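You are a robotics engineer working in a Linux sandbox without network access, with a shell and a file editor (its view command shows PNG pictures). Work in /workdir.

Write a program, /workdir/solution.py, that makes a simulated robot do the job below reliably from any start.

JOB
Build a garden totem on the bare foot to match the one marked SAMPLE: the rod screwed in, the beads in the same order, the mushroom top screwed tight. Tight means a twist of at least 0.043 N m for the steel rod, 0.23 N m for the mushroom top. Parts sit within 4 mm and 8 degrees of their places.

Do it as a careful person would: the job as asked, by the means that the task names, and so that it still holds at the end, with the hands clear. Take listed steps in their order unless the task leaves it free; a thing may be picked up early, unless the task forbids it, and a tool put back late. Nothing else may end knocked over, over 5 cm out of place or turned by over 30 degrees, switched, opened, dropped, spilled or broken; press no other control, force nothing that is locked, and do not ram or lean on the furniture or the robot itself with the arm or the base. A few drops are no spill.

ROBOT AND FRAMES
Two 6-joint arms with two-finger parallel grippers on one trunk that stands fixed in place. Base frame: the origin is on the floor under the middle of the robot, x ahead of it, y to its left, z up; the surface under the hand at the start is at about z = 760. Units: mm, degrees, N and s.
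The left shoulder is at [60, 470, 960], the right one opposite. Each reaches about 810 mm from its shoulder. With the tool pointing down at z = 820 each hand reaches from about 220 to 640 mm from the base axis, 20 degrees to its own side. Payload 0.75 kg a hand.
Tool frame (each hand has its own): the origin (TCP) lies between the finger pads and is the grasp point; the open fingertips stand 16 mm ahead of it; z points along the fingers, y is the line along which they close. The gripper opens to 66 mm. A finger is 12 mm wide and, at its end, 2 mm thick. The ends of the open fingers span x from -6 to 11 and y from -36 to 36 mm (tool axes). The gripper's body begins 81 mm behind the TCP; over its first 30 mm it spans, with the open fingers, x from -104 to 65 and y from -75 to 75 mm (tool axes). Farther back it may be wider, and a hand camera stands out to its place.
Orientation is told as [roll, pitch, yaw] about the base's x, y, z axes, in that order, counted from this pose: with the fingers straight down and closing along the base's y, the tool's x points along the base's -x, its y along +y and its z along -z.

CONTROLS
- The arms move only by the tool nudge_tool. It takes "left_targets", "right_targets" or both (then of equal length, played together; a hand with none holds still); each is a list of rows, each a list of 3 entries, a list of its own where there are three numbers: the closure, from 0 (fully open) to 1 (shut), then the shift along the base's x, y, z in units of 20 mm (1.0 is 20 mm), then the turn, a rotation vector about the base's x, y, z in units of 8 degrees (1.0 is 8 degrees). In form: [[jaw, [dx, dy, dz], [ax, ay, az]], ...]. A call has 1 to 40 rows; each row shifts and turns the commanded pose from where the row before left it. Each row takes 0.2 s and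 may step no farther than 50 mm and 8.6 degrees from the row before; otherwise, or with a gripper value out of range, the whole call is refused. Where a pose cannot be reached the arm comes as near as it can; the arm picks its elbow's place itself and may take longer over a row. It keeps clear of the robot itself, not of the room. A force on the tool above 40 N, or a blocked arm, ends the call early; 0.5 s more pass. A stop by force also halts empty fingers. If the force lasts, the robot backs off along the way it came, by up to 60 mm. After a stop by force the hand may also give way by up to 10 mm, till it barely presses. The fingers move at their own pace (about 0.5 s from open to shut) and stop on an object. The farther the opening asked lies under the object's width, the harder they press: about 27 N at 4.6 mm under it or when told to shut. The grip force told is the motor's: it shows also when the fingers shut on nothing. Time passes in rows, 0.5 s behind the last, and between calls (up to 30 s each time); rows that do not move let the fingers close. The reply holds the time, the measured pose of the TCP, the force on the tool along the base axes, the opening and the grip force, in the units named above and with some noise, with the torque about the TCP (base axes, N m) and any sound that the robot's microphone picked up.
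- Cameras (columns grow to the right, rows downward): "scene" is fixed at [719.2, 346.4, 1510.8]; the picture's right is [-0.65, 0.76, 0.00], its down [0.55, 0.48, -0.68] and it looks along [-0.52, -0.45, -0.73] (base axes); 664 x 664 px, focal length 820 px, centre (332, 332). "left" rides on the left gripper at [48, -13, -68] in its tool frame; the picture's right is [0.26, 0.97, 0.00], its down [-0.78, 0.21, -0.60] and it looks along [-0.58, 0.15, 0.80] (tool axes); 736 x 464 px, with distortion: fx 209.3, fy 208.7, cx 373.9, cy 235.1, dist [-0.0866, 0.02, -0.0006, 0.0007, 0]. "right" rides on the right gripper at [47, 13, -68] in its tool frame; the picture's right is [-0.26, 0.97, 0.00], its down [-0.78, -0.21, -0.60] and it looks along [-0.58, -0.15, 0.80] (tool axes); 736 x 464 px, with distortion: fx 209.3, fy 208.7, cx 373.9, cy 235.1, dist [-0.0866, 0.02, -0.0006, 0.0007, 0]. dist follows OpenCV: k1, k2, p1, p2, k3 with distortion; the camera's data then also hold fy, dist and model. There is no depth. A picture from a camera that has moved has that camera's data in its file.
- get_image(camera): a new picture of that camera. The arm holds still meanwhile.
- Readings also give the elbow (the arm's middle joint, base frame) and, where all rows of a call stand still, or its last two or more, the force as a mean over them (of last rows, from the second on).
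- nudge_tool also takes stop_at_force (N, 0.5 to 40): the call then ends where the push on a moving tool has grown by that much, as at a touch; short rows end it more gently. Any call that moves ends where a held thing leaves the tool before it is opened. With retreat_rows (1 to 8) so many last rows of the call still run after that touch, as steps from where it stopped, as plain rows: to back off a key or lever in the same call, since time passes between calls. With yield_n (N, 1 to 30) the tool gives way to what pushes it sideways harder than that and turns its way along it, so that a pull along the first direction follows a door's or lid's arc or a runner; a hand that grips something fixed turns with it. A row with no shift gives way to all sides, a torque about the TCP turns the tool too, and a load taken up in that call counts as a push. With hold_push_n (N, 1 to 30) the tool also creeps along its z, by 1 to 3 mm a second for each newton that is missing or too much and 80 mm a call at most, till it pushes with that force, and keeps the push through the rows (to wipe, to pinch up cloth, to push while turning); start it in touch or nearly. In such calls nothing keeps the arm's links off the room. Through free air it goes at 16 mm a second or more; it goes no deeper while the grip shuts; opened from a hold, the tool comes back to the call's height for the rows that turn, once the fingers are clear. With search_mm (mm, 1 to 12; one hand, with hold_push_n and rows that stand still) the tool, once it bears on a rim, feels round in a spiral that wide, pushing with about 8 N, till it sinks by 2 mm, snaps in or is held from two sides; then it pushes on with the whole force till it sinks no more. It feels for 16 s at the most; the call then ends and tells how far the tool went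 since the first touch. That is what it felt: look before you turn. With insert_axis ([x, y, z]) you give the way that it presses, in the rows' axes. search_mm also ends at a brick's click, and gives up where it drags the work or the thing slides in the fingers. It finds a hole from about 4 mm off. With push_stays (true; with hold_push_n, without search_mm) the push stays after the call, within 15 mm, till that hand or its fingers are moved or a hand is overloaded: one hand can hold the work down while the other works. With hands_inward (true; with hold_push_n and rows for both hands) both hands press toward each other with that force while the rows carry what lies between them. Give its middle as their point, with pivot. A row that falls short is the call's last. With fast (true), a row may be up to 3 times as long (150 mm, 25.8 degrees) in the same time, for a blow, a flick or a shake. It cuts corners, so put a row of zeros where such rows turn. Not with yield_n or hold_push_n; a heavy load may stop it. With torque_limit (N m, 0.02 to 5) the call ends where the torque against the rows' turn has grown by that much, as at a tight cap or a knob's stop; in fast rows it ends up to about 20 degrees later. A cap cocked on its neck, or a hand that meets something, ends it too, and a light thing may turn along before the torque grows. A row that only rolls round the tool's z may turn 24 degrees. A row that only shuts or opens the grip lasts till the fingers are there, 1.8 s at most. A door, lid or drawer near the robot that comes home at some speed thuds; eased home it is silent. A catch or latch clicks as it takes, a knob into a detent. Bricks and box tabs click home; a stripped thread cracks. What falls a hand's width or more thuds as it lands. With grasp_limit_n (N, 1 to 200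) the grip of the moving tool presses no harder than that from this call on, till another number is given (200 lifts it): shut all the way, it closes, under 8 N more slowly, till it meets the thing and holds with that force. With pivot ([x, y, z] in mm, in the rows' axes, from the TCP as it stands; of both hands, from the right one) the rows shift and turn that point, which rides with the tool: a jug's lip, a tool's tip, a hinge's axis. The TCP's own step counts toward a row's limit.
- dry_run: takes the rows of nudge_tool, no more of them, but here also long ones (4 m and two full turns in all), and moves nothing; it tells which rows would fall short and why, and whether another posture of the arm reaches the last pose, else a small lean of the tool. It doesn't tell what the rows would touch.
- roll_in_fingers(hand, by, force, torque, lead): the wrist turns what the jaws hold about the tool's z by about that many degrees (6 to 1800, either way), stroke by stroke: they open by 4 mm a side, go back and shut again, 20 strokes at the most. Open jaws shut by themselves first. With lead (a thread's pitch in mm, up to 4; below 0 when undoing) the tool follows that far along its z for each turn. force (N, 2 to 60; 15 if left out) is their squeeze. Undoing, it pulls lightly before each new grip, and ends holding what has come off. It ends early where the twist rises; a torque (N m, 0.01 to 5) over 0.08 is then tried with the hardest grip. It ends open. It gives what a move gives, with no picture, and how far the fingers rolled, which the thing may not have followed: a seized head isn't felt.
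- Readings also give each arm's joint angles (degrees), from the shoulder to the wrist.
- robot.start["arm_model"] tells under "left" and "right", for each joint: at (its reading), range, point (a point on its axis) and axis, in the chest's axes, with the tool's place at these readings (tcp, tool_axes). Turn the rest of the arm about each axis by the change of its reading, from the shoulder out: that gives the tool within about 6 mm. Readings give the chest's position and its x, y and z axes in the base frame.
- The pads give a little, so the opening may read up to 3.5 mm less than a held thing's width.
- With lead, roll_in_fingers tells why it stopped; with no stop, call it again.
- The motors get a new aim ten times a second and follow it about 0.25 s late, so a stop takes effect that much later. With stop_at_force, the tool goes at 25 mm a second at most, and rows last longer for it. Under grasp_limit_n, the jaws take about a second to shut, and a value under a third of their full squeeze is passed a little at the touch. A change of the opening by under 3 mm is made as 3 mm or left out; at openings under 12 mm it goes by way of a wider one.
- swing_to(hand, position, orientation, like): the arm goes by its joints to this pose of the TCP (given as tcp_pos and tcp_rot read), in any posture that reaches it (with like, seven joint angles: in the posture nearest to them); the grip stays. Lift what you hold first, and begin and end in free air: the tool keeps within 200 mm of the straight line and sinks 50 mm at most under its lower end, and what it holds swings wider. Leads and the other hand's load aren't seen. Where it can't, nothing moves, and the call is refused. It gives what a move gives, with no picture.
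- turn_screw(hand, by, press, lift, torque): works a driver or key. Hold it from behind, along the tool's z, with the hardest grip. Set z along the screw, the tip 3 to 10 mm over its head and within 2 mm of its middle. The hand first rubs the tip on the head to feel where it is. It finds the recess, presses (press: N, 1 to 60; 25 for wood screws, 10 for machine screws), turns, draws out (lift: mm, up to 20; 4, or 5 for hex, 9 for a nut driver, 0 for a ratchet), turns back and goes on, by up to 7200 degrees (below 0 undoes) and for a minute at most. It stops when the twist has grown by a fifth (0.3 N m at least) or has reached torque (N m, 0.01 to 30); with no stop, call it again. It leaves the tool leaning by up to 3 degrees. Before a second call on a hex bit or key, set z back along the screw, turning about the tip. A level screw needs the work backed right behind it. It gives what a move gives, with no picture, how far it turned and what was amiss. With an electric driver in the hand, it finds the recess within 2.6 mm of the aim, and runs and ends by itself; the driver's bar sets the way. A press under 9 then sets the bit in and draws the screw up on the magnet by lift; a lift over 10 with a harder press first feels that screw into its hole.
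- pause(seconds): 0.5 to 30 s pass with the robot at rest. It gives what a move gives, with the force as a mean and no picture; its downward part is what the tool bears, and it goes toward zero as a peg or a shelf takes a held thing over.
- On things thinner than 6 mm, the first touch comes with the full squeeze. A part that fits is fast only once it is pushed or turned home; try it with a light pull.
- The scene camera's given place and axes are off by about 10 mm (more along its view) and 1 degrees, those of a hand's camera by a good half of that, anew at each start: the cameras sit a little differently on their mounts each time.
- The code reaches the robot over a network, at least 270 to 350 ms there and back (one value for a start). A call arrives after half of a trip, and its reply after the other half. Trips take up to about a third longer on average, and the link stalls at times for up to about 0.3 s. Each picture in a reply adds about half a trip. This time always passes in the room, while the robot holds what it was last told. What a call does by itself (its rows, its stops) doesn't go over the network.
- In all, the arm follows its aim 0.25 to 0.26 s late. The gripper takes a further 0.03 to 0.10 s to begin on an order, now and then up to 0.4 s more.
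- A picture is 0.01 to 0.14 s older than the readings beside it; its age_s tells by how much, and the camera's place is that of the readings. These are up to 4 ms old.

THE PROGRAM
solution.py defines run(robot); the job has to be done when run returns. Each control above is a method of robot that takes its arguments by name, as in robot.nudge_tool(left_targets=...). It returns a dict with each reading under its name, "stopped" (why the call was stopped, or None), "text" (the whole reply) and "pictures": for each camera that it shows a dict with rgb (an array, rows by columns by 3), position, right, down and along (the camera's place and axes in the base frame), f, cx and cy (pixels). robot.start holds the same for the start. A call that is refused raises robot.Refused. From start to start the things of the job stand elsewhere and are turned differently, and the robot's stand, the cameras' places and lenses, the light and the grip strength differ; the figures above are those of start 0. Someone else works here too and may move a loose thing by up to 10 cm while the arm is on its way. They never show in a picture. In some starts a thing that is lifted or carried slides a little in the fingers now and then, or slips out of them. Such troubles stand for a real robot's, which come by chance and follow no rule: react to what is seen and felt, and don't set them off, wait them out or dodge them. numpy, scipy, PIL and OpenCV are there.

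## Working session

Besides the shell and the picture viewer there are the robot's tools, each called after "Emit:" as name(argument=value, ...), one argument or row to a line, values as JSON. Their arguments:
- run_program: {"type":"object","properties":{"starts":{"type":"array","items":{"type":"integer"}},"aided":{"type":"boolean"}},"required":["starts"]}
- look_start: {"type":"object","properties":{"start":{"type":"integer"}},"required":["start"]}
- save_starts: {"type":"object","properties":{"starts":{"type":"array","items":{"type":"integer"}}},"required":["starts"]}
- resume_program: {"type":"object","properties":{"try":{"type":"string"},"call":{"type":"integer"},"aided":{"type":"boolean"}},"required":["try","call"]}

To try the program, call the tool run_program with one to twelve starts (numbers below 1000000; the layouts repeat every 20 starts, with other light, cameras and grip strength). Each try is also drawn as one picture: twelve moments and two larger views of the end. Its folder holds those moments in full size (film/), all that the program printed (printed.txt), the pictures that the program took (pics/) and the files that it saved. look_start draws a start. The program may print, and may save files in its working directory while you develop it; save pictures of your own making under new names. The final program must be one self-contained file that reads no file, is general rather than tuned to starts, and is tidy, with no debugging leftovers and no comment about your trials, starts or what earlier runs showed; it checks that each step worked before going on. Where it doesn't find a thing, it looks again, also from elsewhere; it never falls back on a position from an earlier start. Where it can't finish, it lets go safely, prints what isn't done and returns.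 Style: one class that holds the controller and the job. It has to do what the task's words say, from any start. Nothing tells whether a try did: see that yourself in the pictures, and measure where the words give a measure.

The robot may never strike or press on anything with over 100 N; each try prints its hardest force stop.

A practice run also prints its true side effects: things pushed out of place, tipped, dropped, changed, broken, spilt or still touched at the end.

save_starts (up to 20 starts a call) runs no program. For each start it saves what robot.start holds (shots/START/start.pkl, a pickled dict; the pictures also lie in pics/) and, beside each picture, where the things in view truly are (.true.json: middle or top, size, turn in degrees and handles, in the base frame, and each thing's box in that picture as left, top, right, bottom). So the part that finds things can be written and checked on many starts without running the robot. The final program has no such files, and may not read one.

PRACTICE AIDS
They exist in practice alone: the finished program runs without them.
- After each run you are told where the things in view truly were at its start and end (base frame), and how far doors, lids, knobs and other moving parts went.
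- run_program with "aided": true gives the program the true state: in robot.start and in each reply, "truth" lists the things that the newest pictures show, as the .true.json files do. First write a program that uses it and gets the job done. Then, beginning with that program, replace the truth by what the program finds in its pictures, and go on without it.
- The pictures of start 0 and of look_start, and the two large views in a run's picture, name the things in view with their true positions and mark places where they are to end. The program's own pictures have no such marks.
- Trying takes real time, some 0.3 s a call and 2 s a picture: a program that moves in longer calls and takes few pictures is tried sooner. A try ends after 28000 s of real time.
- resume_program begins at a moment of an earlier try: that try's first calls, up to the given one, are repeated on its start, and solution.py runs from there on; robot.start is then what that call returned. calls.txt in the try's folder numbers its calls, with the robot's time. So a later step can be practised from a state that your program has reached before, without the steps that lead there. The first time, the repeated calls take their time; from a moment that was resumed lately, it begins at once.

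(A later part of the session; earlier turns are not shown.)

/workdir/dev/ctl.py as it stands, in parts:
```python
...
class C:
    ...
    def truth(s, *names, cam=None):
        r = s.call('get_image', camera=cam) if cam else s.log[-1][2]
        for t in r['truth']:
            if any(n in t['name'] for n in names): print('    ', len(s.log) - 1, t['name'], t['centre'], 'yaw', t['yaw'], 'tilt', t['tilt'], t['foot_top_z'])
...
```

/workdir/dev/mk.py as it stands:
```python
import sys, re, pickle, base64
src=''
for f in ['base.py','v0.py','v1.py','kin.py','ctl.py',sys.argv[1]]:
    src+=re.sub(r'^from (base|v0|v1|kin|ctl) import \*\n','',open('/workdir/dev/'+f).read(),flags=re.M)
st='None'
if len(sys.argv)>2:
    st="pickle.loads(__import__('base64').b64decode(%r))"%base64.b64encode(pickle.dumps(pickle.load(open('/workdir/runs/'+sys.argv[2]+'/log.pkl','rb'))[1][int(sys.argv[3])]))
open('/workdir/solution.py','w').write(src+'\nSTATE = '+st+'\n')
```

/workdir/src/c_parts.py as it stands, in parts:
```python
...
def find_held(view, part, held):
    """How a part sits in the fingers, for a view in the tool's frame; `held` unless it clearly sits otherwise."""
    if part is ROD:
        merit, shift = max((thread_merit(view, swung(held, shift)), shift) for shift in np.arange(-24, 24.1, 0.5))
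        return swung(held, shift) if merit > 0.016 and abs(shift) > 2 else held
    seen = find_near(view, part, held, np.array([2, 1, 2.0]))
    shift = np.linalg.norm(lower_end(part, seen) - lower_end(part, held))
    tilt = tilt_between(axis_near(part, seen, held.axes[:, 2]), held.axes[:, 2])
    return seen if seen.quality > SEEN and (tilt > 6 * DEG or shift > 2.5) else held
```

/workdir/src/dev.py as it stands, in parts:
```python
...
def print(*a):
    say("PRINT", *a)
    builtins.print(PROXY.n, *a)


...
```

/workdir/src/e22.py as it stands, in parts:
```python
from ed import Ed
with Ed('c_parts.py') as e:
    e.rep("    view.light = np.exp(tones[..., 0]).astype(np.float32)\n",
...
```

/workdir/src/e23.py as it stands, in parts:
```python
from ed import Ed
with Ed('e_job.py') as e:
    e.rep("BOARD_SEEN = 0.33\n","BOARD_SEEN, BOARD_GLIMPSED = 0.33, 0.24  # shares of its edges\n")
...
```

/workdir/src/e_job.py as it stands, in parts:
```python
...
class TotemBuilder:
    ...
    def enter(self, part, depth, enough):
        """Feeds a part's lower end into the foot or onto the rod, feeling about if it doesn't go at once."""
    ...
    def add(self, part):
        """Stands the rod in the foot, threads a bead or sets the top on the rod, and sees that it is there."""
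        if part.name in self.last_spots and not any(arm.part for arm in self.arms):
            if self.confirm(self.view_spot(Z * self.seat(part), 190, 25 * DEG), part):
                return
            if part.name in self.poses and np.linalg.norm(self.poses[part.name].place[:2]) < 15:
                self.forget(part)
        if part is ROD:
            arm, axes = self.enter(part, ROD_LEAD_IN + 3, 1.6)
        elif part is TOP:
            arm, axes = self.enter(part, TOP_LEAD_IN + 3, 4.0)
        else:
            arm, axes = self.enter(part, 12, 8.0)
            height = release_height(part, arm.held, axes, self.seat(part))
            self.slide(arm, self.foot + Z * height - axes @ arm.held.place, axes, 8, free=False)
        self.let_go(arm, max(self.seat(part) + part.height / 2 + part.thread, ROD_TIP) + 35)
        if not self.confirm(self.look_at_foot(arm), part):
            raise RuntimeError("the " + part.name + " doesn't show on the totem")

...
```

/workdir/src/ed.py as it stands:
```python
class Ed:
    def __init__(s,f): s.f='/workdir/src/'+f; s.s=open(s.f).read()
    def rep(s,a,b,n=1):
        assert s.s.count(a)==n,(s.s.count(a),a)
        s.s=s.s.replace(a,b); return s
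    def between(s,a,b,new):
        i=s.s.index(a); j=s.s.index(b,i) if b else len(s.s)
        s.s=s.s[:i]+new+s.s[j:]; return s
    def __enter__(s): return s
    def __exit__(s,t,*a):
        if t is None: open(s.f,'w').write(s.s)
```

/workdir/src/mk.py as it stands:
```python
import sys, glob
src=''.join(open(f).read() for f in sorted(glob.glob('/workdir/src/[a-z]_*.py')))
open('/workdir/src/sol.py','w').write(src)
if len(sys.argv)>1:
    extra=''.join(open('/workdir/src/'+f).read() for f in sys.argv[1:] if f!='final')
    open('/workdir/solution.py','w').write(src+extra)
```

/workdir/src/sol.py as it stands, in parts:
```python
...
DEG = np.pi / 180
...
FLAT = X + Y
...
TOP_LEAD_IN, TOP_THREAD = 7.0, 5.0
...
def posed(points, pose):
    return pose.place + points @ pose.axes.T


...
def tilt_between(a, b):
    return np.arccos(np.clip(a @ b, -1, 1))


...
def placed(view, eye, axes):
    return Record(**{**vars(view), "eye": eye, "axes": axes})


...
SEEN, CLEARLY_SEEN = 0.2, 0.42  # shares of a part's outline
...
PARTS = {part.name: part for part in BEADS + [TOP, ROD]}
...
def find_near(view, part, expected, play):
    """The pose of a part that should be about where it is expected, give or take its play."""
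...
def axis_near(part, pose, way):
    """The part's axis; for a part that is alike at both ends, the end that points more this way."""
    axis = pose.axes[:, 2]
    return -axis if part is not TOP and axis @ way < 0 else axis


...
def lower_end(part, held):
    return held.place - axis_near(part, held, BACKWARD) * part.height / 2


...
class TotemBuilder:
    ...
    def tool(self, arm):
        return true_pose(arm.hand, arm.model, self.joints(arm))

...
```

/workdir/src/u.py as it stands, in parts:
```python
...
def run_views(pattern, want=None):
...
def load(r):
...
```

```bash
cd /workdir/src; python3 stats.py 056; grep -n "PRINT" -B22 -A10 /workdir/runs/056_start443/log.txt | cut -c1-230
```

```text
440 st:(3.0) rod[n13 sp 5.4/1.3 end 2:0.10 1:0.08 f200] ye:H(-0.6,14.1) top[n15 sp 4.5/0.5 end 81:-0.24 -2:-0.21 f19]
441 st:(2.9) rod[n11 sp 4.7/0.0 end 19:0.07 0:0.05 f200] top[n8 sp 4.7/0.0 end 51:-0.27 21:-0.40 f19]
442 st:(3.0) rod[n14 sp 6.2/1.4 end -1:0.10 1:0.11 f200] top[n8 sp 5.0/0.5 end 69:-0.20 12:-0.38 f19]
443 st:(3.0) rod[n12 sp 5.1/0.4 end -1:-0.08 0:0.02 f200] pu:! top[n8 sp 4.8/0.2 end 107:-0.31 10:-0.41 f19]
444 st:(3.0) rod[n23 sp 5.0/0.0 end 0:0.17 0:0.12 f200] gr:a3 top[n15 sp 5.0/0.5 end 73:-0.19 12:-0.26 f19]
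445 st:(3.0) rod[n21 sp 4.0/0.5 end 46:0.10 0:0.10 f200] pi:a2 top[n15 sp 5.0/0.5 end 82:-0.18 -4:-0.52 f19]
446 st:(2.9) rod[n13 sp 5.0/1.4 end 0:0.11 1:0.12 f200] bl:a2 gr:a2 top[n8 sp 3.5/0.0 end 54:-0.40 30:-0.49 f19]
447 st:(3.0) rod[n23 sp 5.1/0.0 end 0:0.12 0:0.07 f200] bl:(1.7,11.6) gr:H top[n15 sp 4.6/0.2 end 31:-0.08 11:-0.42 f19]
448 st:(3.3) rod[n13 sp 5.9/0.0 end 0:0.08 0:0.04 f200] mu:(3.6,3.9,4.0,-2.5,3.9,4.2) top[n8 sp 5.0/0.5 end 73:-0.36 31:-0.38 f19]
449 st:(3.0) rod[n21 sp 3.1/1.0 end 66:0.18 0:0.14 f200] ye:(7.1,12.0) pu:(2.2,16.5) top[n15 sp 4.4/0.0 end 33:-0.33 6:-0.40 f19]
133- 287   493   touch got 11.6 end [  1.   -0.3 152.4] true [  0.   0. 161.] t0 y-39 foot [ 1. -1. 15.] t0 y-90
134- 290   499   let_go left 199.00 -> None 
135- 291   499   look left q0.56 at [  2.5   0.1 200.2] dq [ 0.2 -0.7  0.8 -0.6 -0.6  0.6] foot [-0.2 -0.2] cpu 0.1 | 
136- 291   499   height_on_totem view pink bead -> 0.76 | true [  0.   0. 119.] t0 y-39
137- 291   499 == STEP add purple bead
138- 291   499   grasp purple bead left pose pose([-45.1  82.2  12.8] z[0.0, -0.0, 1.0] q0.73) true [-45.  82.  13.] t0 y-90 q [-43.7  33.4  96.4 -10.5  45.   58.2] lean 9 lack 0.0 ease 0.8
139- 294   506   look left q0.49 at [-45.1  83.9  85.7] dq [ 0.1 -0.8  0.8 -0.8 -0.2  0.8] foot [ 0.3 -0.4] cpu 0.2 | pu [0.1 0.7 0.1] t0/0 q0.56
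140- 296   508   look left q0.44 at [-44.3  82.7  45.8] dq [ 0.1 -0.8  0.8 -0.8 -0.1  0.9] foot [ 0.2 -0.2] cpu 0.2 | pu [0.3 0.9 0.2] t0/0 q0.57
141- 298   511   look left q0.41 at [-45.   82.4  19.2] dq [ 0.1 -0.8  0.8 -0.8 -0.   1. ] foot [ 0.3 -0.2] cpu 0.2 | pu [0.4 1.3 0.2] t0/0 q0.48
142- 298   511   approach purple bead 0.20 -> pose([-44.7  82.6  20.4] z[-0.01, -0.18, -0.98]) | true [-45.  82.  13.] t0 y-90
143- 300   515   pick_up purple bead -> left | true [-45.  82.  56.] t0 y-90
144- 302   519   look left q0.57 at [  6.1  -1.7 201.9] dq [ 0.2 -0.7  0.8 -0.6 -0.5  0.5] foot [ 0.1 -0.2] cpu 0.1 | 
145- 302   519      held purple bead est [  5.5  -1.  196.3] t0 true [  5.  -2. 197.] t0 y-44 foot [ 1. -1. 15.] t0 y-90 w 32.8
146- 304   521   look left q0.57 at [ -0.2  -0.3 188.8] dq [ 0.3 -0.7  0.8 -0.6 -0.5  0.7] foot [-0.  -0.2] cpu 0.1 | 
147- 304   521      held purple bead est [ -0.5   0.  183.1] t0 true [ -1.   0. 184.] t0 y-45 foot [ 1. -1. 15.] t0 y-90 w 32.8
148- 315   536      sink -1.1/2 0.3/0 0.7/1 0.3/1 -0.2/3 -0.2/0 0.3/1 1.8/0
149- 316   536   look left q0.55 at [  1.    0.1 172.4] dq [ 0.3 -0.7  0.8 -0.7 -0.5  0.8] foot [ 0.3 -0.2] cpu 0.1 | 
150- 316   536      held purple bead est [  0.7   0.4 166.7] t0 true [  0.   0. 168.] t0 y-44 foot [ 1. -1. 15.] t0 y-90 w 32.8
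151- 316   536   touch got 10.3 end [  0.8   0.4 153.7] true [  0.   0. 168.] t0 y-44 foot [ 1. -1. 15.] t0 y-90
152- 319   541   let_go left 199.00 -> None 
153- 320   541   look left q0.58 at [ -0.7  -1.9 199.7] dq [ 0.3 -0.7  0.8 -0.7 -0.5  0.8] foot [-0.3 -0.4] cpu 0.1 | 
154- 320   541   height_on_totem view purple bead -> None | true [  0.  -1. 139.] t0 y-45
155: 320   541 PRINT Trouble: the purple bead doesn't show on the totem
156- 322   545   recover -> None 
157- 324   548   look left q0.56 at [-12.4  38.8 237.8] dq [ 0.3 -0.7  0.8 -0.7 -0.5  0.9] foot [ 0.4 -0.2] cpu 0.1 | 
158- 324   548   view_spot [  0.   0. 139.] 190 0.44 -> view 
159- 324   548   height_on_totem view purple bead -> -0.84 | true [  0.  -1. 139.] t0 y-45
160- 324   548 == STEP add mushroom top
161- 324   548   grasp mushroom top left pose pose([-44.6 142.4  18.9] z[0.0, -0.0, 1.0] q0.35) true [-46. 144.  20.] t0 y-93 q [-41.2  25.4 110.4  -0.3  34.7   3.8] lean 9 lack 0.0 ease 1.0
162- 327   554   look left q0.44 at [-45.4 141.2  91.1] dq [ 0.2 -0.8  0.8 -0.9 -0.4  1.2] foot [ 0.3 -0.1] cpu 0.3 | mu [ 0.6 -0.4 -1. ] t0/0 q0.74
163- 329   557   look left q0.39 at [-45.8 142.9  48. ] dq [ 0.1 -0.8  0.9 -0.9 -0.4  1.2] foot [ 0.1 -0.2] cpu 0.2 | mu [ 0.5 -0.  -0.7] t0/0 q0.72
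164- 331   559   look left q0.42 at [-45.9 143.5  24.3] dq [ 0.1 -0.8  0.9 -1.  -0.4  1.2] foot [-0.  -0.1] cpu 0.2 | mu [-0.   0.4  0.1] t0/0 q0.63
165- 331   559   approach mushroom top 0.20 -> pose([-45.5 143.9  25.6] z[0.12, -0.12, -0.98]) | true [-46. 144.  20.] t0 y-93
```

```bash
cd /workdir/src; grep -n "TOP_LEAD_IN" a_head.py; sed -n '/STEP add mushroom/,/STEP tighten_top/p' /workdir/runs/056_start448/log.txt | grep -v "  look" | cut -c1-200; echo; for f in /workdir/runs/0[3-5]*/log.txt; do sed -n '/STEP add mushroom/,/STEP tighten_top/p' $f | grep "touch got" | sed 's/.*got \([-0-9.]*\) .*true \[ *[-0-9.]* *[-0-9.]* *\([-0-9.]*\)\] \(t[0-9]*\).*/\1(\2\3)/' | cut -c1-16 | tr '\n' ' '; echo -n "| "; done
```

```text
38:TOP_LEAD_IN, TOP_THREAD = 7.0, 5.0
 307   563 == STEP add mushroom top
 307   563   grasp mushroom top left pose pose([-133.    43.1   19.5] z[0.0, -0.0, 1.0] q0.38) true [-132.   43.   20.] t0 y-123 q [-64.9  35.1  95.9   2.4  24.9   4.4] lean 25 lack 0.0 ease 1.0
 315   578   approach mushroom top 0.20 -> pose([-133.    44.7   25.2] z[0.18, -0.39, -0.91]) | true [-132.   43.   20.] t0 y-123
 317   583   pick_up mushroom top -> left | true [-133.   45.   53.] t3 y-122
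 319   588      held mushroom top est [  1.3   2.9 201.4] t0 true [  2.   3. 198.] t2 y-112 foot [ 0.  0. 15.] t0 y-91 w 48.0
 321   590      held mushroom top est [  0.4   0.7 185.2] t0 true [  1.   1. 182.] t2 y-112 foot [ 0.  0. 15.] t0 y-91 w 48.0
 330   603      sink 0.3/-3 2.8/1 4.7/2 1.6/0 2.5/11 4.5/3 6.5/12
 331   603      held mushroom top est [  1.2  -0.7 179.9] t0 true [  1.   0. 177.] t0 y-112 foot [ 1.  0. 15.] t0 y-91 w 48.0
 331   603   touch got 3.6 end [  1.2  -1.  160.4] true [  1.   0. 177.] t0 y-112 foot [ 1.  0. 15.] t0 y-91
 333   606      held mushroom top est [  0.9  -0.7 192.3] t0 true [  1.  -1. 189.] t1 y-112 foot [ 0.  1. 15.] t0 y-90 w 48.0
 335   608      held mushroom top est [  0.3   1.  186.2] t0 true [  0.   2. 183.] t1 y-112 foot [ 0.  1. 15.] t0 y-90 w 48.0
 342   618      sink 1.1/0 0.9/0 0.9/3 0.5/3 2.4/0 4.1/9 6.1/11
 343   618      held mushroom top est [  0.9  -0.2 179.6] t0 true [  0.   1. 176.] t0 y-112 foot [ 0.  1. 15.] t0 y-90 w 48.0
 343   618   touch got 3.9 end [  1.   -0.5 160.1] true [  0.   1. 176.] t0 y-112 foot [ 0.  1. 15.] t0 y-90
 345   620      held mushroom top est [  0.5   0.1 195.5] t0 true [  0.   0. 193.] t1 y-112 foot [-1.  1. 15.] t0 y-90 w 48.0
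 347   622      held mushroom top est [  0.    0.6 188.1] t0 true [ -2.   3. 185.] t1 y-112 foot [-1.  1. 15.] t0 y-90 w 48.0
 354   632      sink 0.4/1 2.7/1 3.2/2 2.6/1 2.9/7 4.8/6 6.1/7
 355   632      held mushroom top est [  1.3  -0.8 179.5] t1 true [ -1.   1. 176.] t0 y-112 foot [-1.  1. 15.] t0 y-90 w 48.0
 355   632   touch got 4.0 end [  1.4  -1.2 160. ] true [ -1.   1. 176.] t0 y-112 foot [-1.  1. 15.] t0 y-90
 357   634      held mushroom top est [ -0.5   2.  200.8] t0 true [ -1.   2. 198.] t2 y-112 foot [-1.  1. 15.] t0 y-90 w 48.0
 359   637      held mushroom top est [ -0.2   1.6 191. ] t0 true [  0.   0. 188.] t3 y-112 foot [-1.  1. 15.] t0 y-90 w 48.0
 368   649      sink 1.7/2 2.2/10 4.2/9 6.5/11
 369   649      held mushroom top est [  0.1  -0.5 186. ] t0 true [  0.  -2. 183.] t3 y-112 foot [ 0.  0. 16.] t1 y-90 w 48.0
 369   649   touch got -2.5 end [  0.3  -0.8 166.5] true [  0.  -2. 183.] t3 y-112 foot [ 0.  0. 16.] t1 y-90
 371   652      held mushroom top est [  1.2  -1.6 208.8] t0 true [  1.  -2. 206.] t2 y-111 foot [ 0.  0. 15.] t0 y-90 w 48.0
 373   654      held mushroom top est [  0.9  -0.1 186.8] t0 true [ -2.  -1. 184.] t2 y-112 foot [ 0.  0. 15.] t0 y-90 w 48.0
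 381   666      sink 0.2/0 -1.3/2 1.1/0 0.1/4 2.1/3 4.1/10 6.1/1
 382   666      held mushroom top est [  2.6   1.  179.6] t0 true [  0.   0. 176.] t0 y-111 foot [ 0.  0. 15.] t0 y-91 w 48.0
 382   666   touch got 3.9 end [  2.7   0.8 160.1] true [  0.   0. 176.] t0 y-111 foot [ 0.  0. 15.] t0 y-91
 384   668      held mushroom top est [  0.8   0.2 199.7] t0 true [  0.   0. 197.] t1 y-111 foot [-1.  1. 15.] t0 y-90 w 48.0
 386   671      held mushroom top est [ -0.    0.4 186.7] t0 true [  1.   2. 184.] t1 y-111 foot [-1.  1. 15.] t0 y-90 w 48.0
 396   684      sink 0.8/-3 2.8/0 -0.8/0 -0.2/5 1.7/0 3.7/2 5.7/8
 397   684      held mushroom top est [ -1.   -0.6 179.3] t0 true [  0.   1. 176.] t0 y-112 foot [ 0.  1. 15.] t0 y-90 w 48.0
 397   684   touch got 4.2 end [ -0.9  -0.8 159.8] true [  0.   1. 176.] t0 y-112 foot [ 0.  1. 15.] t0 y-90
 399   688   let_go left 231.00 -> None 
 400   688   height_on_totem view mushroom top -> 3.87 | true [  0.   1. 176.] t0 y-112
 400   688 == STEP tighten_top

| | | | | | | | | | | | | | | | | | | | | | | | | | 7.5(177.t0) | 5.3(176.t0) | 6.3(176.t0) | | 6.1(178.t3) | 1.1(181.t1) 5.5(177.t1) | | 6.3(177.t0) | 6.8(176.t0) |  467   886   tou | 6.6(177.t2) | 7.1(176.t0) | | 6.7(176.t0) | 1.8(181.t0) 6.8(176.t0) |  490   920   tou | 6.6(176.t0) | 6.7(176.t0) | 7.8(176.t0) | 6.0(176.t0) | 6.3(176.t0) | 7.2(177.t0) | 6.2(176.t0) | 6.5(176.t0) | 6.9(176.t0) |  423   833   tou | 7.2(177.t0) | 6.4(177.t0) | 7.6(176.t0) | 7.2(176.t0) | 6.9(177.t0) | 8.1(177.t1) | 6.0(177.t0) | 6.1(176.t0) | 7.0(176.t0) | 6.6(176.t0) | 6.4(176.t0) | 7.7(176.t0) |  501   969   tou | 1.2(182.t0) 6.6(176.t0) |  468   876   tou | 6.1(177.t1) | 7.1(176.t0) | 7.4(176.t0) | | | 8.3(177.t0) | | 6.2(176.t0) | 7.2(177.t0) | 3.3(177.t1) 3.8(176.t0) 2.9(178.t4) -3.3(184.t4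) 3.9(176.t0) 4.0(176.t0) | 6.8(176.t0) | 6.4(176.t0) |  463   870   tou | 7.5(176.t0) | 5.8(177.t0) | 1.2(182.t1) 6.7(177.t0) | 7.0(177.t0) |  468   873   tou  485   892   tou | | | | | | | | | | | | | | | | | | | | | | | | | | | | | | | | | | | | | | | | | | | | | | | | | | | | | 7.2(176.t0) | 6.2(176.t0) | 6.2(177.t0) | 7.1(176.t0) | 6.0(176.t0) | 6.9(177.t0) | 6.9(177.t0) | 6.1(176.t0) | 3.6(177.t0) 3.9(176.t0) 4.0(176.t0) -2.5(183.t3) 3.9(176.t0) 4.2(176.t0) | 6.9(176.t0) | 
```

```bash
cd /workdir/src; cat > t81.py <<'E'
from u import *
out=[]
for r in run_views('0[3-5]*',lambda r:r.part and r.part!='steel rod' and r.truth.get(r.part) and not r.truth[r.part]['age'] and r.truth.get('bare totem foot') and np.linalg.norm(r.tool['place'][:2])<25):
    try: v=load(r)
    except Exception: continue
    part=PARTS[r.part]; held=Record(**r.held); tv=placed(v,*r.mount); tool=v.tool
    seen=find_near(tv,part,held,np.array([2,1,2.0]))
    f=r.truth['bare totem foot']['p']*FLAT-r.foot; t=r.truth[r.part]['p']-f
    out.append(dict(tag=r.tag,part=r.part,bel=posed(held.place,tool)-t,seen=posed(seen.place,tool)-t,q=seen.quality,axes=tool.axes,tilt=r.truth[r.part]['tilt'],
      d=tool.axes@(lower_end(part,seen)-lower_end(part,held)),dt=tilt_between(axis_near(part,seen,held.axes[:,2]),held.axes[:,2])/DEG))
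pickle.dump(out,open('t81.pkl','wb'))
for name in PARTS:
    o=[x for x in out if x['part']==name]
    if not o: continue
    b=np.array([x['bel'][2] for x in o]); s=np.array([x['seen'][2] for x in o]); q=np.array([x['q'] for x in o])
    print(name,len(o),'bel z',np.percentile(b,[1,10,50,90,99]),'seen z',np.percentile(s,[1,10,50,90,99]),'q',np.percentile(q,[1,10,50]))
for x in out:
    if x['part']=='mushroom top' and (abs(x['bel'][2])>1.8 or abs(x['seen'][2])>1.8): print(x['tag'],x['bel'],x['seen'],'q%.2f'%x['q'],x['d'],'%.0f'%x['dt'])
E
time python3 t81.py
```

```text
blue bead 242 bel z [-1.73 -0.91  0.02  1.22  5.62] seen z [-1.22 -0.65  0.11  0.75  1.34] q [0.31 0.41 0.47]
yellow bead 264 bel z [-2.46 -1.16 -0.28  0.83  2.22] seen z [-1.5  -1.07 -0.23  0.77  1.36] q [0.34 0.41 0.49]
green bead 196 bel z [-1.5  -0.75  0.22  1.01  1.54] seen z [-0.62 -0.27  0.36  1.14  1.53] q [0.25 0.33 0.41]
pink bead 192 bel z [-1.9  -1.4  -0.62  0.26  0.93] seen z [-2.06 -1.43 -0.7   0.32  1.03] q [0.34 0.4  0.47]
purple bead 244 bel z [-1.55 -0.92 -0.06  0.71  7.29] seen z [-1.09 -0.66 -0.04  0.66  5.93] q [0.23 0.37 0.48]
mushroom top 236 bel z [-1.52 -0.45  0.53  3.02  3.89] seen z [-0.55 -0.04  0.72  1.28  1.64] q [0.34 0.4  0.49]
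033/201:500 [-0.14 -0.59  2.21] [-0.78  0.17  1.19] q0.59 [-0.63  0.82 -1.02] 0
033/201:510 [ 0.9  -0.63  2.2 ] [0.33 0.02 1.06] q0.52 [-0.47  0.59 -1.14] 0
033/208:501 [-0.67  1.31  1.76] [-0.47  0.77  2.  ] q0.50 [ 0.08 -0.08  0.24] 1
035/231:393 [-0.56 -0.58  4.44] [-1.13  0.05  0.67] q0.38 [-0.79  0.9  -3.76] 1
042/1000:67 [-1.46 -0.15 -1.85] [-1.49 -0.12 -0.4 ] q0.54 [0.27 0.06 1.45] 1
042/1000:82 [-1.05 -0.52 -1.83] [-1.25 -0.74 -0.52] q0.50 [ 0.16 -0.24  1.32] 1
043/1008:399 [-0.52 -0.1   3.99] [-0.47 -0.    2.08] q0.38 [ 0.19  0.54 -1.9 ] 1
043/1008:401 [-0.85 -0.61  2.97] [-0.97 -0.28  0.9 ] q0.39 [ 0.01  0.73 -2.06] 1
043/1008:414 [ 0.33 -0.65  3.19] [ 0.25 -0.27  0.81] q0.42 [-0.11  0.79 -2.38] 1
043/1008:416 [-0.62  0.12  3.41] [-0.61  0.33  1.23] q0.44 [ 0.35  0.1  -2.18] 1
043/1008:418 [ 0.3  -0.73  3.44] [-0.33  0.39  1.16] q0.44 [-0.24  0.92 -2.28] 1
043/1008:431 [ 1.87 -0.71  3.7 ] [1.42 0.17 1.29] q0.43 [-0.24  0.89 -2.41] 1
043/1008:433 [-0.69  0.19  3.42] [-0.83  0.56  1.38] q0.44 [ 0.25  0.11 -2.04] 1
043/1008:435 [ 1.22 -2.61  3.27] [-0.4  -0.05  1.01] q0.43 [-1.05  2.15 -2.25] 2
043/1008:443 [ 1.54 -2.37  2.58] [-0.22  0.08  0.29] q0.40 [-1.18  1.57 -2.25] 3
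043/1008:445 [0.2  0.79 2.45] [-0.15  1.29  0.56] q0.41 [-0.03 -0.09 -1.88] 2
043/1008:447 [-0.86  2.    3.15] [-0.33  1.2   1.29] q0.40 [ 0.89 -1.24 -1.85] 2
043/1008:454 [-0.13  2.69  2.8 ] [0.29 1.83 0.97] q0.40 [ 0.63 -1.33 -1.81] 2
043/1008:456 [0.57 0.92 3.11] [0.33 1.36 1.13] q0.46 [ 0.38 -0.12 -1.97] 2
043/1008:458 [2.99 1.71 2.92] [0.96 1.2  0.65] q0.44 [-0.98 -1.2  -2.24] 4
043/1008:467 [2.9  0.81 3.56] [ 1.1  -0.07  1.11] q0.41 [-1.65 -0.73 -2.45] 1
043/1008:469 [-0.13  0.54  2.54] [-0.2  0.8  0.5] q0.41 [ 0.2   0.09 -2.03] 1
043/1008:471 [-0.94 -1.37  3.3 ] [-0.54  1.11  1.38] q0.42 [-0.11  2.64 -1.9 ] 2
043/1008:479 [-0.44 -1.47  3.47] [1.05 0.24 1.12] q0.42 [ 1.34  1.79 -2.35] 1
043/312:311 [-1.25  1.83  5.6 ] [-0.49  1.23  0.56] q0.61 [ 0.57 -0.6  -5.04] 1
056/448:319 [-0.98 -0.46  3.42] [-0.72 -0.74  1.15] q0.46 [ 0.24  0.12 -2.27] 1
056/448:321 [-0.86 -0.66  3.16] [-0.93 -0.44  1.1 ] q0.41 [ 0.14  0.63 -2.05] 1
056/448:331 [ 0.53 -0.93  2.91] [ 0.52 -0.62  0.92] q0.35 [ 0.52  0.51 -1.98] 2
056/448:333 [-0.07  0.62  3.26] [0.05 0.5  0.89] q0.44 [ 0.39 -0.4  -2.37] 1
056/448:335 [ 0.31 -0.77  3.25] [-0.05 -0.01  0.66] q0.40 [ 0.22  0.4  -2.57] 2
056/448:343 [ 0.88 -0.93  3.59] [ 0.56 -0.31  1.15] q0.38 [-0.03  0.61 -2.43] 1
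056/448:345 [-0.06  0.26  2.5 ] [0.09 0.16 0.33] q0.45 [ 0.53 -0.69 -2.16] 2
056/448:347 [ 1.52 -2.32  3.09] [ 0.19 -0.19  0.48] q0.41 [-0.85  1.58 -2.6 ] 2
056/448:355 [ 1.8  -1.62  3.52] [0.67 0.2  0.99] q0.39 [-0.89  1.77 -2.53] 1
056/448:357 [-0.06  0.17  2.83] [-0.05  0.04  0.72] q0.47 [ 0.31 -0.9  -2.1 ] 2
056/448:359 [-0.72  1.69  3.02] [0.25 0.19 0.93] q0.42 [ 1.28 -2.11 -2.07] 2
056/448:369 [-0.1   1.18  3.02] [ 0.91 -0.32  1.02] q0.36 [ 1.4  -1.97 -1.98] 2
056/448:371 [0.31 0.15 2.82] [0.39 0.2  0.89] q0.50 [ 0.71 -0.41 -1.92] 2
056/448:373 [2.72 0.57 2.77] [ 0.87 -0.35  0.18] q0.41 [-1.35 -1.56 -2.58] 2
056/448:382 [2.53 0.9  3.55] [ 0.83 -0.26  1.08] q0.38 [-1.69 -1.16 -2.47] 0
056/448:384 [0.21 0.24 2.66] [ 0.45 -0.06  0.46] q0.48 [ 0.32 -0.61 -2.2 ] 1
056/448:386 [-1.55 -1.47  2.65] [-0.7   0.35  0.91] q0.35 [ 0.31  1.31 -1.72] 2
056/448:397 [-0.82 -1.42  3.27] [0.88 0.   0.82] q0.38 [ 1.56  1.52 -2.45] 0
real	3m37.571s
user	3m31.449s
sys	0m4.240s
```

```bash
cd /workdir/src; cat > t82.py <<'E'
from u import *
out=pickle.load(open('t81.pkl','rb'))
for name in PARTS:
    o=[x for x in out if x['part']==name and x['q']>SEEN]
    if not o: continue
    b=np.array([x['bel'] for x in o]); s=np.array([x['seen'] for x in o]); d=np.array([x['d'] for x in o]); dt=np.array([x['dt'] for x in o])
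    n=np.linalg.norm(d,axis=1)
    L=lambda a:np.linalg.norm(a[:,:2],axis=1)
    print(name,len(o),'lat bel',np.percentile(L(b),[50,90,99]),'seen',np.percentile(L(s),[50,90,99]),'|d|',np.percentile(n,[50,75,90,99]),'dz',np.percentile(d[:,2],[1,10,50,90,99]),'dt',np.percentile(dt,[50,90,99]))
    m=(n>1.8)&(n<=2.5); print('   1.8..2.5:',m.sum(),'bel',np.linalg.norm(b[m],axis=1).mean().round(2),'seen',np.linalg.norm(s[m],axis=1).mean().round(2),'lat',L(b[m]).mean().round(2),L(s[m]).mean().round(2))
    m=(abs(d[:,2])>1.6)&(n<=2.5); print('   dz>1.6:',m.sum(),'bel',np.linalg.norm(b[m],axis=1).mean().round(2),'seen',np.linalg.norm(s[m],axis=1).mean().round(2),'lat',L(b[m]).mean().round(2),L(s[m]).mean().round(2))
E
python3 t82.py 2>/dev/null
```

```text
blue bead 241 lat bel [1.1  2.57 4.56] seen [0.98 2.33 3.11] |d| [0.61 0.95 1.87 5.19] dz [-5.18 -0.5  -0.03  0.81  1.57] dt [0.59 1.27 2.3 ]
   1.8..2.5: 3 bel 2.15 seen 0.75 lat 0.65 0.7
   dz>1.6: 4 bel 2.64 seen 1.29 lat 0.71 1.02
yellow bead 264 lat bel [1.19 2.35 4.98] seen [0.91 1.81 2.79] |d| [0.66 1.25 1.76 4.19] dz [-1.95 -0.55  0.01  0.75  2.14] dt [0.77 2.54 6.57]
   1.8..2.5: 11 bel 2.07 seen 1.16 lat 1.54 1.04
   dz>1.6: 4 bel 1.66 seen 1.46 lat 0.79 1.3
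green bead 196 lat bel [1.1  1.9  2.81] seen [1.23 2.05 2.61] |d| [1.17 1.67 2.19 3.28] dz [-1.76 -0.35  0.11  1.11  2.19] dt [1.66 3.63 5.04]
   1.8..2.5: 31 bel 1.4 seen 1.43 lat 1.14 1.26
   dz>1.6: 3 bel 2.03 seen 0.95 lat 1.12 0.92
pink bead 192 lat bel [0.92 1.7  2.09] seen [0.81 1.5  1.95] |d| [0.73 0.97 1.28 2.55] dz [-1.23 -0.67 -0.07  0.61  1.25] dt [1.19 1.77 2.84]
   1.8..2.5: 2 bel 1.14 seen 1.24 lat 0.99 1.09
   dz>1.6: 0 bel nan seen nan lat nan nan
purple bead 241 lat bel [0.92 1.91 3.47] seen [0.74 1.48 1.97] |d| [0.64 1.16 1.8  3.35] dz [-1.85 -0.33  0.01  0.64  1.22] dt [0.78 2.13 3.12]
   1.8..2.5: 7 bel 1.78 seen 1.17 lat 1.13 0.96
   dz>1.6: 2 bel 2.86 seen 1.1 lat 0.98 0.71
mushroom top 236 lat bel [0.76 1.56 2.87] seen [0.84 1.55 2.2 ] |d| [0.91 1.99 2.6  3.45] dz [-2.59 -2.07  0.19  0.65  1.45] dt [0.93 2.55 4.25]
   1.8..2.5: 36 bel 2.16 seen 1.41 lat 0.84 1.07
   dz>1.6: 20 bel 3.17 seen 1.34 lat 0.97 0.86
```

```bash
cd /workdir/src; cat > e24.py <<'E'
from ed import Ed
with Ed('c_parts.py') as e:
    e.rep("shift > 2.5) else held","shift > 1.8) else held")
with Ed('e_job.py') as e:
    e.rep("self.enter(part, TOP_LEAD_IN + 3, 4.0)","self.enter(part, TOP_LEAD_IN + 3, 3.7)")
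E
python3 e24.py; python3 mk.py dev.py
```

```text
(no output)
```

Emit:
run_program(
  starts=[450,451,452,453,454,455,456,457,458,459,468,488],
  aided=true,
)

```text
start 450: the program ran to its end; ended at 763 s after 426 calls; force stops 0; side effects: none; picture: runs/057_start450/film.png
truly, at the start (base frame, mm): blue bead middle [306.0, -134.0, 785.0], turned 2.0 degrees; yellow bead middle [425.0, 201.0, 773.0], turned 107.0 degrees; green bead middle [470.0, -150.0, 788.0], turned -137.0 degrees; pink bead middle [267.0, 134.0, 773.0], turned 167.0 degrees; purple bead middle [416.0, 123.0, 783.0], turned -10.0 degrees; steel rod middle [415.0, -135.0, 842.0], turned -90.0 degrees; mushroom top middle [298.0, -27.0, 790.0], turned -89.0 degrees; sample totem middle [457.0, -235.0, 866.0], turned -90.0 degrees; bare totem foot middle [425.0, -50.0, 785.0], turned -90.0 degrees; totem board middle [395.0, -50.0, 780.0], turned -90.0 degrees; phone middle [659.0, 183.0, 765.0], turned -126.0 degrees
truly, at the end (base frame, mm): blue bead middle [424.0, -50.0, 815.0], turned 14.0 degrees; yellow bead middle [426.0, -50.0, 838.0], turned -7.0 degrees; green bead middle [426.0, -49.0, 863.0], turned -55.0 degrees; pink bead middle [425.0, -49.0, 889.0], turned -41.0 degrees; purple bead middle [426.0, -49.0, 909.0], turned -17.0 degrees; mushroom top middle [425.0, -50.0, 942.0], turned -158.0 degrees; sample totem middle [457.0, -235.0, 866.0], turned -90.0 degrees

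start 451: the program ran to its end; ended at 1018 s after 505 calls; force stops 0; side effects: none; picture: runs/057_start451/film.png
truly, at the start (base frame, mm): blue bead middle [376.0, -123.0, 783.0], turned 149.0 degrees; yellow bead middle [515.0, 275.0, 768.0], turned 118.0 degrees; green bead middle [408.0, -205.0, 788.0], turned -90.0 degrees; pink bead middle [436.0, 148.0, 778.0], turned 105.0 degrees; purple bead middle [439.0, 23.0, 783.0], turned 107.0 degrees; steel rod middle [515.0, -85.0, 842.0], turned -90.0 degrees; mushroom top middle [540.0, 128.0, 790.0], turned -49.0 degrees; sample totem middle [557.0, -185.0, 866.0], turned -90.0 degrees; totem board middle [495.0, 0.0, 780.0], turned -90.0 degrees; bare totem foot middle [525.0, 0.0, 785.0], turned -90.0 degrees
truly, at the end (base frame, mm): blue bead middle [526.0, 0.0, 815.0], turned -149.0 degrees; yellow bead middle [526.0, 0.0, 838.0], turned 175.0 degrees; green bead middle [526.0, -1.0, 863.0], turned -173.0 degrees; pink bead middle [525.0, -1.0, 889.0], turned 92.0 degrees; purple bead middle [525.0, 0.0, 909.0], turned 140.0 degrees; mushroom top middle [526.0, 0.0, 942.0], turned -157.0 degrees
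260 Trouble: stopped in row 5 (left hand): the held thing left the tool; the commanded pose is now the measured one

start 452: the program ran to its end; ended at 725 s after 412 calls; force stops 0; side effects: none; picture: runs/057_start452/film.png
truly, at the start (base frame, mm): blue bead middle [323.0, 215.0, 782.0], turned 130.0 degrees; yellow bead middle [344.0, 96.0, 778.0], turned 158.0 degrees; green bead middle [351.0, -105.0, 788.0], turned -94.0 degrees; pink bead middle [558.0, 347.0, 774.0], turned -3.0 degrees; purple bead middle [430.0, -81.0, 783.0], turned -153.0 degrees; steel rod middle [465.0, 15.0, 842.0], turned -90.0 degrees; mushroom top middle [518.0, 209.0, 790.0], turned 74.0 degrees; sample totem middle [507.0, -85.0, 866.0], turned -90.0 degrees; bare totem foot middle [475.0, 100.0, 785.0], turned -90.0 degrees; totem board middle [445.0, 100.0, 780.0], turned -90.0 degrees; phone middle [709.0, 333.0, 765.0], turned -126.0 degrees
truly, at the end (base frame, mm): blue bead middle [476.0, 99.0, 815.0], turned -124.0 degrees; yellow bead middle [475.0, 100.0, 838.0], turned 168.0 degrees; green bead middle [475.0, 99.0, 863.0], turned -74.0 degrees; pink bead middle [476.0, 100.0, 889.0], turned -107.0 degrees; purple bead middle [476.0, 100.0, 909.0], turned -153.0 degrees; mushroom top middle [476.0, 100.0, 942.0], turned 8.0 degrees

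start 453: the program ran to its end; ended at 1230 s after 642 calls; force stops 0; side effects: none; picture: runs/057_start453/film.png
truly, at the start (base frame, mm): blue bead middle [520.0, -38.0, 785.0], turned 10.0 degrees; yellow bead middle [451.0, 124.0, 768.0], turned 1.0 degrees; green bead middle [511.0, -130.0, 788.0], turned 46.0 degrees; pink bead middle [417.0, -93.0, 776.0], turned 41.0 degrees; purple bead middle [584.0, -288.0, 773.0], turned 37.0 degrees; steel rod middle [672.0, -156.0, 842.0], turned -45.0 degrees; mushroom top middle [346.0, 50.0, 780.0], turned -104.0 degrees; bare totem foot middle [619.0, -88.0, 785.0], turned -45.0 degrees; totem board middle [598.0, -110.0, 780.0], turned -45.0 degrees; phone middle [619.0, 242.0, 765.0], turned -81.0 degrees; sample totem middle [772.0, -197.0, 866.0], turned -45.0 degrees
truly, at the end (base frame, mm): blue bead middle [619.0, -87.0, 815.0], turned 46.0 degrees; yellow bead middle [620.0, -87.0, 838.0], turned -102.0 degrees; green bead middle [618.0, -88.0, 863.0], turned 108.0 degrees; pink bead middle [619.0, -87.0, 889.0], turned 170.0 degrees; purple bead middle [619.0, -87.0, 909.0], turned 32.0 degrees; steel rod middle [620.0, -88.0, 862.0], turned -41.0 degrees; mushroom top middle [620.0, -88.0, 942.0], turned 128.0 degrees

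start 454: the program ran to its end; ended at 975 s after 492 calls; force stops 0; side effects: none; picture: runs/057_start454/film.png
truly, at the start (base frame, mm): blue bead middle [372.0, -32.0, 781.0], turned 61.0 degrees; yellow bead middle [373.0, 318.0, 768.0], turned -120.0 degrees; green bead middle [463.0, -209.0, 778.0], turned 92.0 degrees; pink bead middle [437.0, 138.0, 778.0], turned -8.0 degrees; purple bead middle [404.0, -162.0, 783.0], turned 52.0 degrees; steel rod middle [515.0, -35.0, 842.0], turned -90.0 degrees; mushroom top middle [530.0, 200.0, 790.0], turned 168.0 degrees; totem board middle [495.0, 50.0, 780.0], turned -90.0 degrees; bare totem foot middle [525.0, 50.0, 785.0], turned -90.0 degrees; sample totem middle [557.0, -135.0, 866.0], turned -90.0 degrees
truly, at the end (base frame, mm): blue bead middle [525.0, 50.0, 815.0], turned 169.0 degrees; yellow bead middle [525.0, 52.0, 838.0], turned 98.0 degrees; green bead middle [524.0, 51.0, 863.0], turned 5.0 degrees; pink bead middle [524.0, 51.0, 889.0], turned 34.0 degrees; purple bead middle [524.0, 51.0, 909.0], turned 67.0 degrees; mushroom top middle [525.0, 51.0, 942.0], turned 67.0 degrees

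start 455: the program ran to its end; ended at 705 s after 408 calls; force stops 0; side effects: none; picture: runs/057_start455/film.png
truly, at the start (base frame, mm): blue bead middle [270.0, -115.0, 781.0], turned 17.0 degrees; yellow bead middle [418.0, 150.0, 778.0], turned 135.0 degrees; green bead middle [477.0, -33.0, 788.0], turned -153.0 degrees; pink bead middle [465.0, 260.0, 778.0], turned 30.0 degrees; purple bead middle [498.0, 128.0, 783.0], turned 85.0 degrees; steel rod middle [415.0, -35.0, 842.0], turned -90.0 degrees; mushroom top middle [309.0, 10.0, 790.0], turned -51.0 degrees; sample totem middle [457.0, -135.0, 866.0], turned -90.0 degrees; bare totem foot middle [425.0, 50.0, 785.0], turned -90.0 degrees; totem board middle [395.0, 50.0, 780.0], turned -90.0 degrees
truly, at the end (base frame, mm): blue bead middle [425.0, 50.0, 815.0], turned 99.0 degrees; yellow bead middle [426.0, 49.0, 838.0], turned 142.0 degrees; green bead middle [425.0, 50.0, 863.0], turned -178.0 degrees; pink bead middle [425.0, 51.0, 889.0], turned 14.0 degrees; purple bead middle [425.0, 49.0, 909.0], turned 138.0 degrees; mushroom top middle [425.0, 50.0, 942.0], turned -111.0 degrees

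start 456: the program ran to its end; ended at 553 s after 265 calls; force stops 0; side effects: none; picture: runs/057_start456/film.png
truly, at the start (base frame, mm): blue bead middle [392.0, -211.0, 775.0], turned 66.0 degrees; yellow bead middle [591.0, -32.0, 778.0], turned -83.0 degrees; green bead middle [401.0, -43.0, 788.0], turned -156.0 degrees; pink bead middle [432.0, 75.0, 778.0], turned 106.0 degrees; purple bead middle [353.0, 85.0, 773.0], turned 170.0 degrees; steel rod middle [515.0, -35.0, 842.0], turned -90.0 degrees; mushroom top middle [542.0, 201.0, 790.0], turned 13.0 degrees; bare totem foot middle [525.0, 50.0, 785.0], turned -90.0 degrees; totem board middle [495.0, 50.0, 780.0], turned -90.0 degrees; sample totem middle [557.0, -135.0, 866.0], turned -90.0 degrees
truly, at the end (base frame, mm): blue bead middle [526.0, 50.0, 815.0], turned 37.0 degrees; yellow bead middle [591.0, -32.0, 778.0], turned -83.0 degrees; green bead middle [401.0, -43.0, 788.0], turned -156.0 degrees; pink bead middle [432.0, 75.0, 778.0], turned 106.0 degrees; purple bead middle [353.0, 85.0, 773.0], turned 170.0 degrees; steel rod middle [526.0, 50.0, 862.0], turned -85.0 degrees; mushroom top middle [542.0, 201.0, 790.0], turned 13.0 degrees
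248 Trouble: the yellow bead can't be reached
250 Trouble: the yellow bead can't be reached
252 Trouble: the yellow bead can't be reached
254 Trouble: the yellow bead can't be reached
256 Trouble: the yellow bead can't be reached
258 Trouble: the yellow bead can't be reached
260 Trouble: the yellow bead can't be reached
262 Trouble: the yellow bead can't be reached
262 Not done: threading the yellow bead, threading the green bead, threading the pink bead, threading the purple bead, setting the top on the rod, screwing the top tight

start 457: the program ran to its end; ended at 960 s after 501 calls; force stops 0; side effects: none; picture: runs/057_start457/film.png
truly, at the start (base frame, mm): blue bead middle [380.0, -9.0, 785.0], turned -142.0 degrees; yellow bead middle [562.0, 151.0, 776.0], turned -70.0 degrees; green bead middle [370.0, -108.0, 788.0], turned -104.0 degrees; pink bead middle [340.0, 303.0, 773.0], turned 85.0 degrees; purple bead middle [366.0, 98.0, 783.0], turned 127.0 degrees; steel rod middle [465.0, -35.0, 842.0], turned -90.0 degrees; mushroom top middle [436.0, 251.0, 790.0], turned -152.0 degrees; sample totem middle [507.0, -135.0, 866.0], turned -90.0 degrees; totem board middle [445.0, 50.0, 780.0], turned -90.0 degrees; bare totem foot middle [475.0, 50.0, 785.0], turned -90.0 degrees
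truly, at the end (base frame, mm): blue bead middle [476.0, 51.0, 815.0], turned -161.0 degrees; yellow bead middle [476.0, 51.0, 838.0], turned -88.0 degrees; green bead middle [475.0, 50.0, 863.0], turned -89.0 degrees; pink bead middle [475.0, 51.0, 889.0], turned -74.0 degrees; purple bead middle [475.0, 51.0, 909.0], turned 125.0 degrees; mushroom top middle [476.0, 51.0, 942.0], turned -107.0 degrees
386 Trouble: stopped in row 5 (left hand): the held thing left the tool; the commanded pose is now the measured one

start 458: the program ran to its end; ended at 885 s after 499 calls; force stops 0; side effects: none; picture: runs/057_start458/film.png
truly, at the start (base frame, mm): blue bead middle [295.0, -80.0, 785.0], turned 80.0 degrees; yellow bead middle [365.0, 55.0, 778.0], turned 179.0 degrees; green bead middle [474.0, -141.0, 788.0], turned 85.0 degrees; pink bead middle [349.0, 211.0, 768.0], turned -41.0 degrees; purple bead middle [264.0, 96.0, 773.0], turned 149.0 degrees; steel rod middle [415.0, -135.0, 842.0], turned -90.0 degrees; mushroom top middle [566.0, 131.0, 781.0], turned -69.0 degrees; sample totem middle [457.0, -235.0, 866.0], turned -90.0 degrees; bare totem foot middle [425.0, -50.0, 785.0], turned -90.0 degrees; totem board middle [395.0, -50.0, 780.0], turned -90.0 degrees; phone middle [659.0, 183.0, 765.0], turned -126.0 degrees
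truly, at the end (base frame, mm): blue bead middle [424.0, -49.0, 815.0], turned 72.0 degrees; yellow bead middle [425.0, -49.0, 838.0], turned 165.0 degrees; green bead middle [426.0, -51.0, 863.0], turned 54.0 degrees; pink bead middle [425.0, -50.0, 889.0], turned 177.0 degrees; purple bead middle [426.0, -50.0, 909.0], turned -87.0 degrees; steel rod middle [425.0, -50.0, 862.0], turned -109.0 degrees; mushroom top middle [425.0, -50.0, 942.0], turned 149.0 degrees; sample totem middle [457.0, -235.0, 866.0], turned -90.0 degrees
truly, parts that move: phone side button slides from 0 (shut) to 1 (open) mm: -0 at the start, -0 to -0 on the way, -0 at the end
238 Trouble: stopped in row 6 (right hand): the held thing left the tool; the commanded pose is now the measured one
381 Trouble: stopped in row 5 (left hand): the held thing left the tool; the commanded pose is now the measured one

start 459: the program ran to its end; ended at 1242 s after 603 calls; force stops 0; side effects: none; picture: runs/057_start459/film.png
truly, at the start (base frame, mm): blue bead middle [614.0, -295.0, 782.0], turned -63.0 degrees; yellow bead middle [544.0, -25.0, 778.0], turned -71.0 degrees; green bead middle [528.0, -163.0, 788.0], turned -105.0 degrees; pink bead middle [333.0, 26.0, 768.0], turned -122.0 degrees; purple bead middle [443.0, -141.0, 773.0], turned -92.0 degrees; steel rod middle [672.0, -156.0, 842.0], turned -45.0 degrees; mushroom top middle [480.0, 77.0, 790.0], turned 172.0 degrees; totem board middle [598.0, -110.0, 780.0], turned -45.0 degrees; bare totem foot middle [619.0, -88.0, 785.0], turned -45.0 degrees; sample totem middle [772.0, -197.0, 866.0], turned -45.0 degrees
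truly, at the end (base frame, mm): blue bead middle [621.0, -87.0, 815.0], turned 45.0 degrees; yellow bead middle [621.0, -86.0, 838.0], turned -57.0 degrees; green bead middle [620.0, -87.0, 863.0], turned -30.0 degrees; pink bead middle [620.0, -87.0, 889.0], turned 143.0 degrees; purple bead middle [620.0, -88.0, 909.0], turned -112.0 degrees; steel rod middle [620.0, -87.0, 862.0], turned -44.0 degrees; mushroom top middle [620.0, -87.0, 942.0], turned 94.0 degrees

start 468: the program ran to its end; ended at 806 s after 422 calls; force stops 0; side effects: none; picture: runs/057_start468/film.png
truly, at the start (base frame, mm): blue bead middle [314.0, 73.0, 785.0], turned -24.0 degrees; yellow bead middle [424.0, 65.0, 778.0], turned 66.0 degrees; green bead middle [296.0, -96.0, 788.0], turned 5.0 degrees; pink bead middle [408.0, 145.0, 778.0], turned 88.0 degrees; purple bead middle [486.0, 134.0, 783.0], turned 172.0 degrees; steel rod middle [415.0, -135.0, 842.0], turned -90.0 degrees; mushroom top middle [293.0, -7.0, 790.0], turned -123.0 degrees; sample totem middle [457.0, -235.0, 866.0], turned -90.0 degrees; bare totem foot middle [425.0, -50.0, 785.0], turned -90.0 degrees; totem board middle [395.0, -50.0, 780.0], turned -90.0 degrees; phone middle [659.0, 183.0, 765.0], turned -126.0 degrees
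truly, at the end (base frame, mm): blue bead middle [425.0, -50.0, 815.0], turned -38.0 degrees; yellow bead middle [426.0, -49.0, 838.0], turned 62.0 degrees; green bead middle [426.0, -50.0, 863.0], turned 0.0 degrees; pink bead middle [425.0, -49.0, 889.0], turned 110.0 degrees; purple bead middle [425.0, -50.0, 909.0], turned 159.0 degrees; mushroom top middle [425.0, -50.0, 942.0], turned 157.0 degrees; sample totem middle [457.0, -235.0, 866.0], turned -90.0 degrees
truly, parts that move: phone side button slides from 0 (shut) to 1 (open) mm: -0 at the start, -0 to -0 on the way, -0 at the end

start 488: the program ran to its end; ended at 750 s after 419 calls; force stops 0; side effects: none; picture: runs/057_start488/film.png
truly, at the start (base frame, mm): blue bead middle [314.0, 73.0, 785.0], turned -24.0 degrees; yellow bead middle [424.0, 65.0, 778.0], turned 66.0 degrees; green bead middle [296.0, -96.0, 788.0], turned 5.0 degrees; pink bead middle [408.0, 145.0, 778.0], turned 88.0 degrees; purple bead middle [486.0, 134.0, 783.0], turned 172.0 degrees; steel rod middle [415.0, -135.0, 842.0], turned -90.0 degrees; mushroom top middle [293.0, -7.0, 790.0], turned -123.0 degrees; sample totem middle [457.0, -235.0, 866.0], turned -90.0 degrees; bare totem foot middle [425.0, -50.0, 785.0], turned -90.0 degrees; totem board middle [395.0, -50.0, 780.0], turned -90.0 degrees; phone middle [659.0, 183.0, 765.0], turned -126.0 degrees
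truly, at the end (base frame, mm): blue bead middle [425.0, -50.0, 815.0], turned -27.0 degrees; yellow bead middle [425.0, -50.0, 838.0], turned 64.0 degrees; green bead middle [425.0, -49.0, 863.0], turned -3.0 degrees; pink bead middle [425.0, -49.0, 889.0], turned 112.0 degrees; purple bead middle [426.0, -50.0, 909.0], turned 159.0 degrees; mushroom top middle [425.0, -50.0, 942.0], turned 147.0 degrees; sample totem middle [457.0, -235.0, 866.0], turned -90.0 degrees
truly, parts that move: phone side button slides from 0 (shut) to 1 (open) mm: -0 at the start, -0 to -0 on the way, -0 at the end
```

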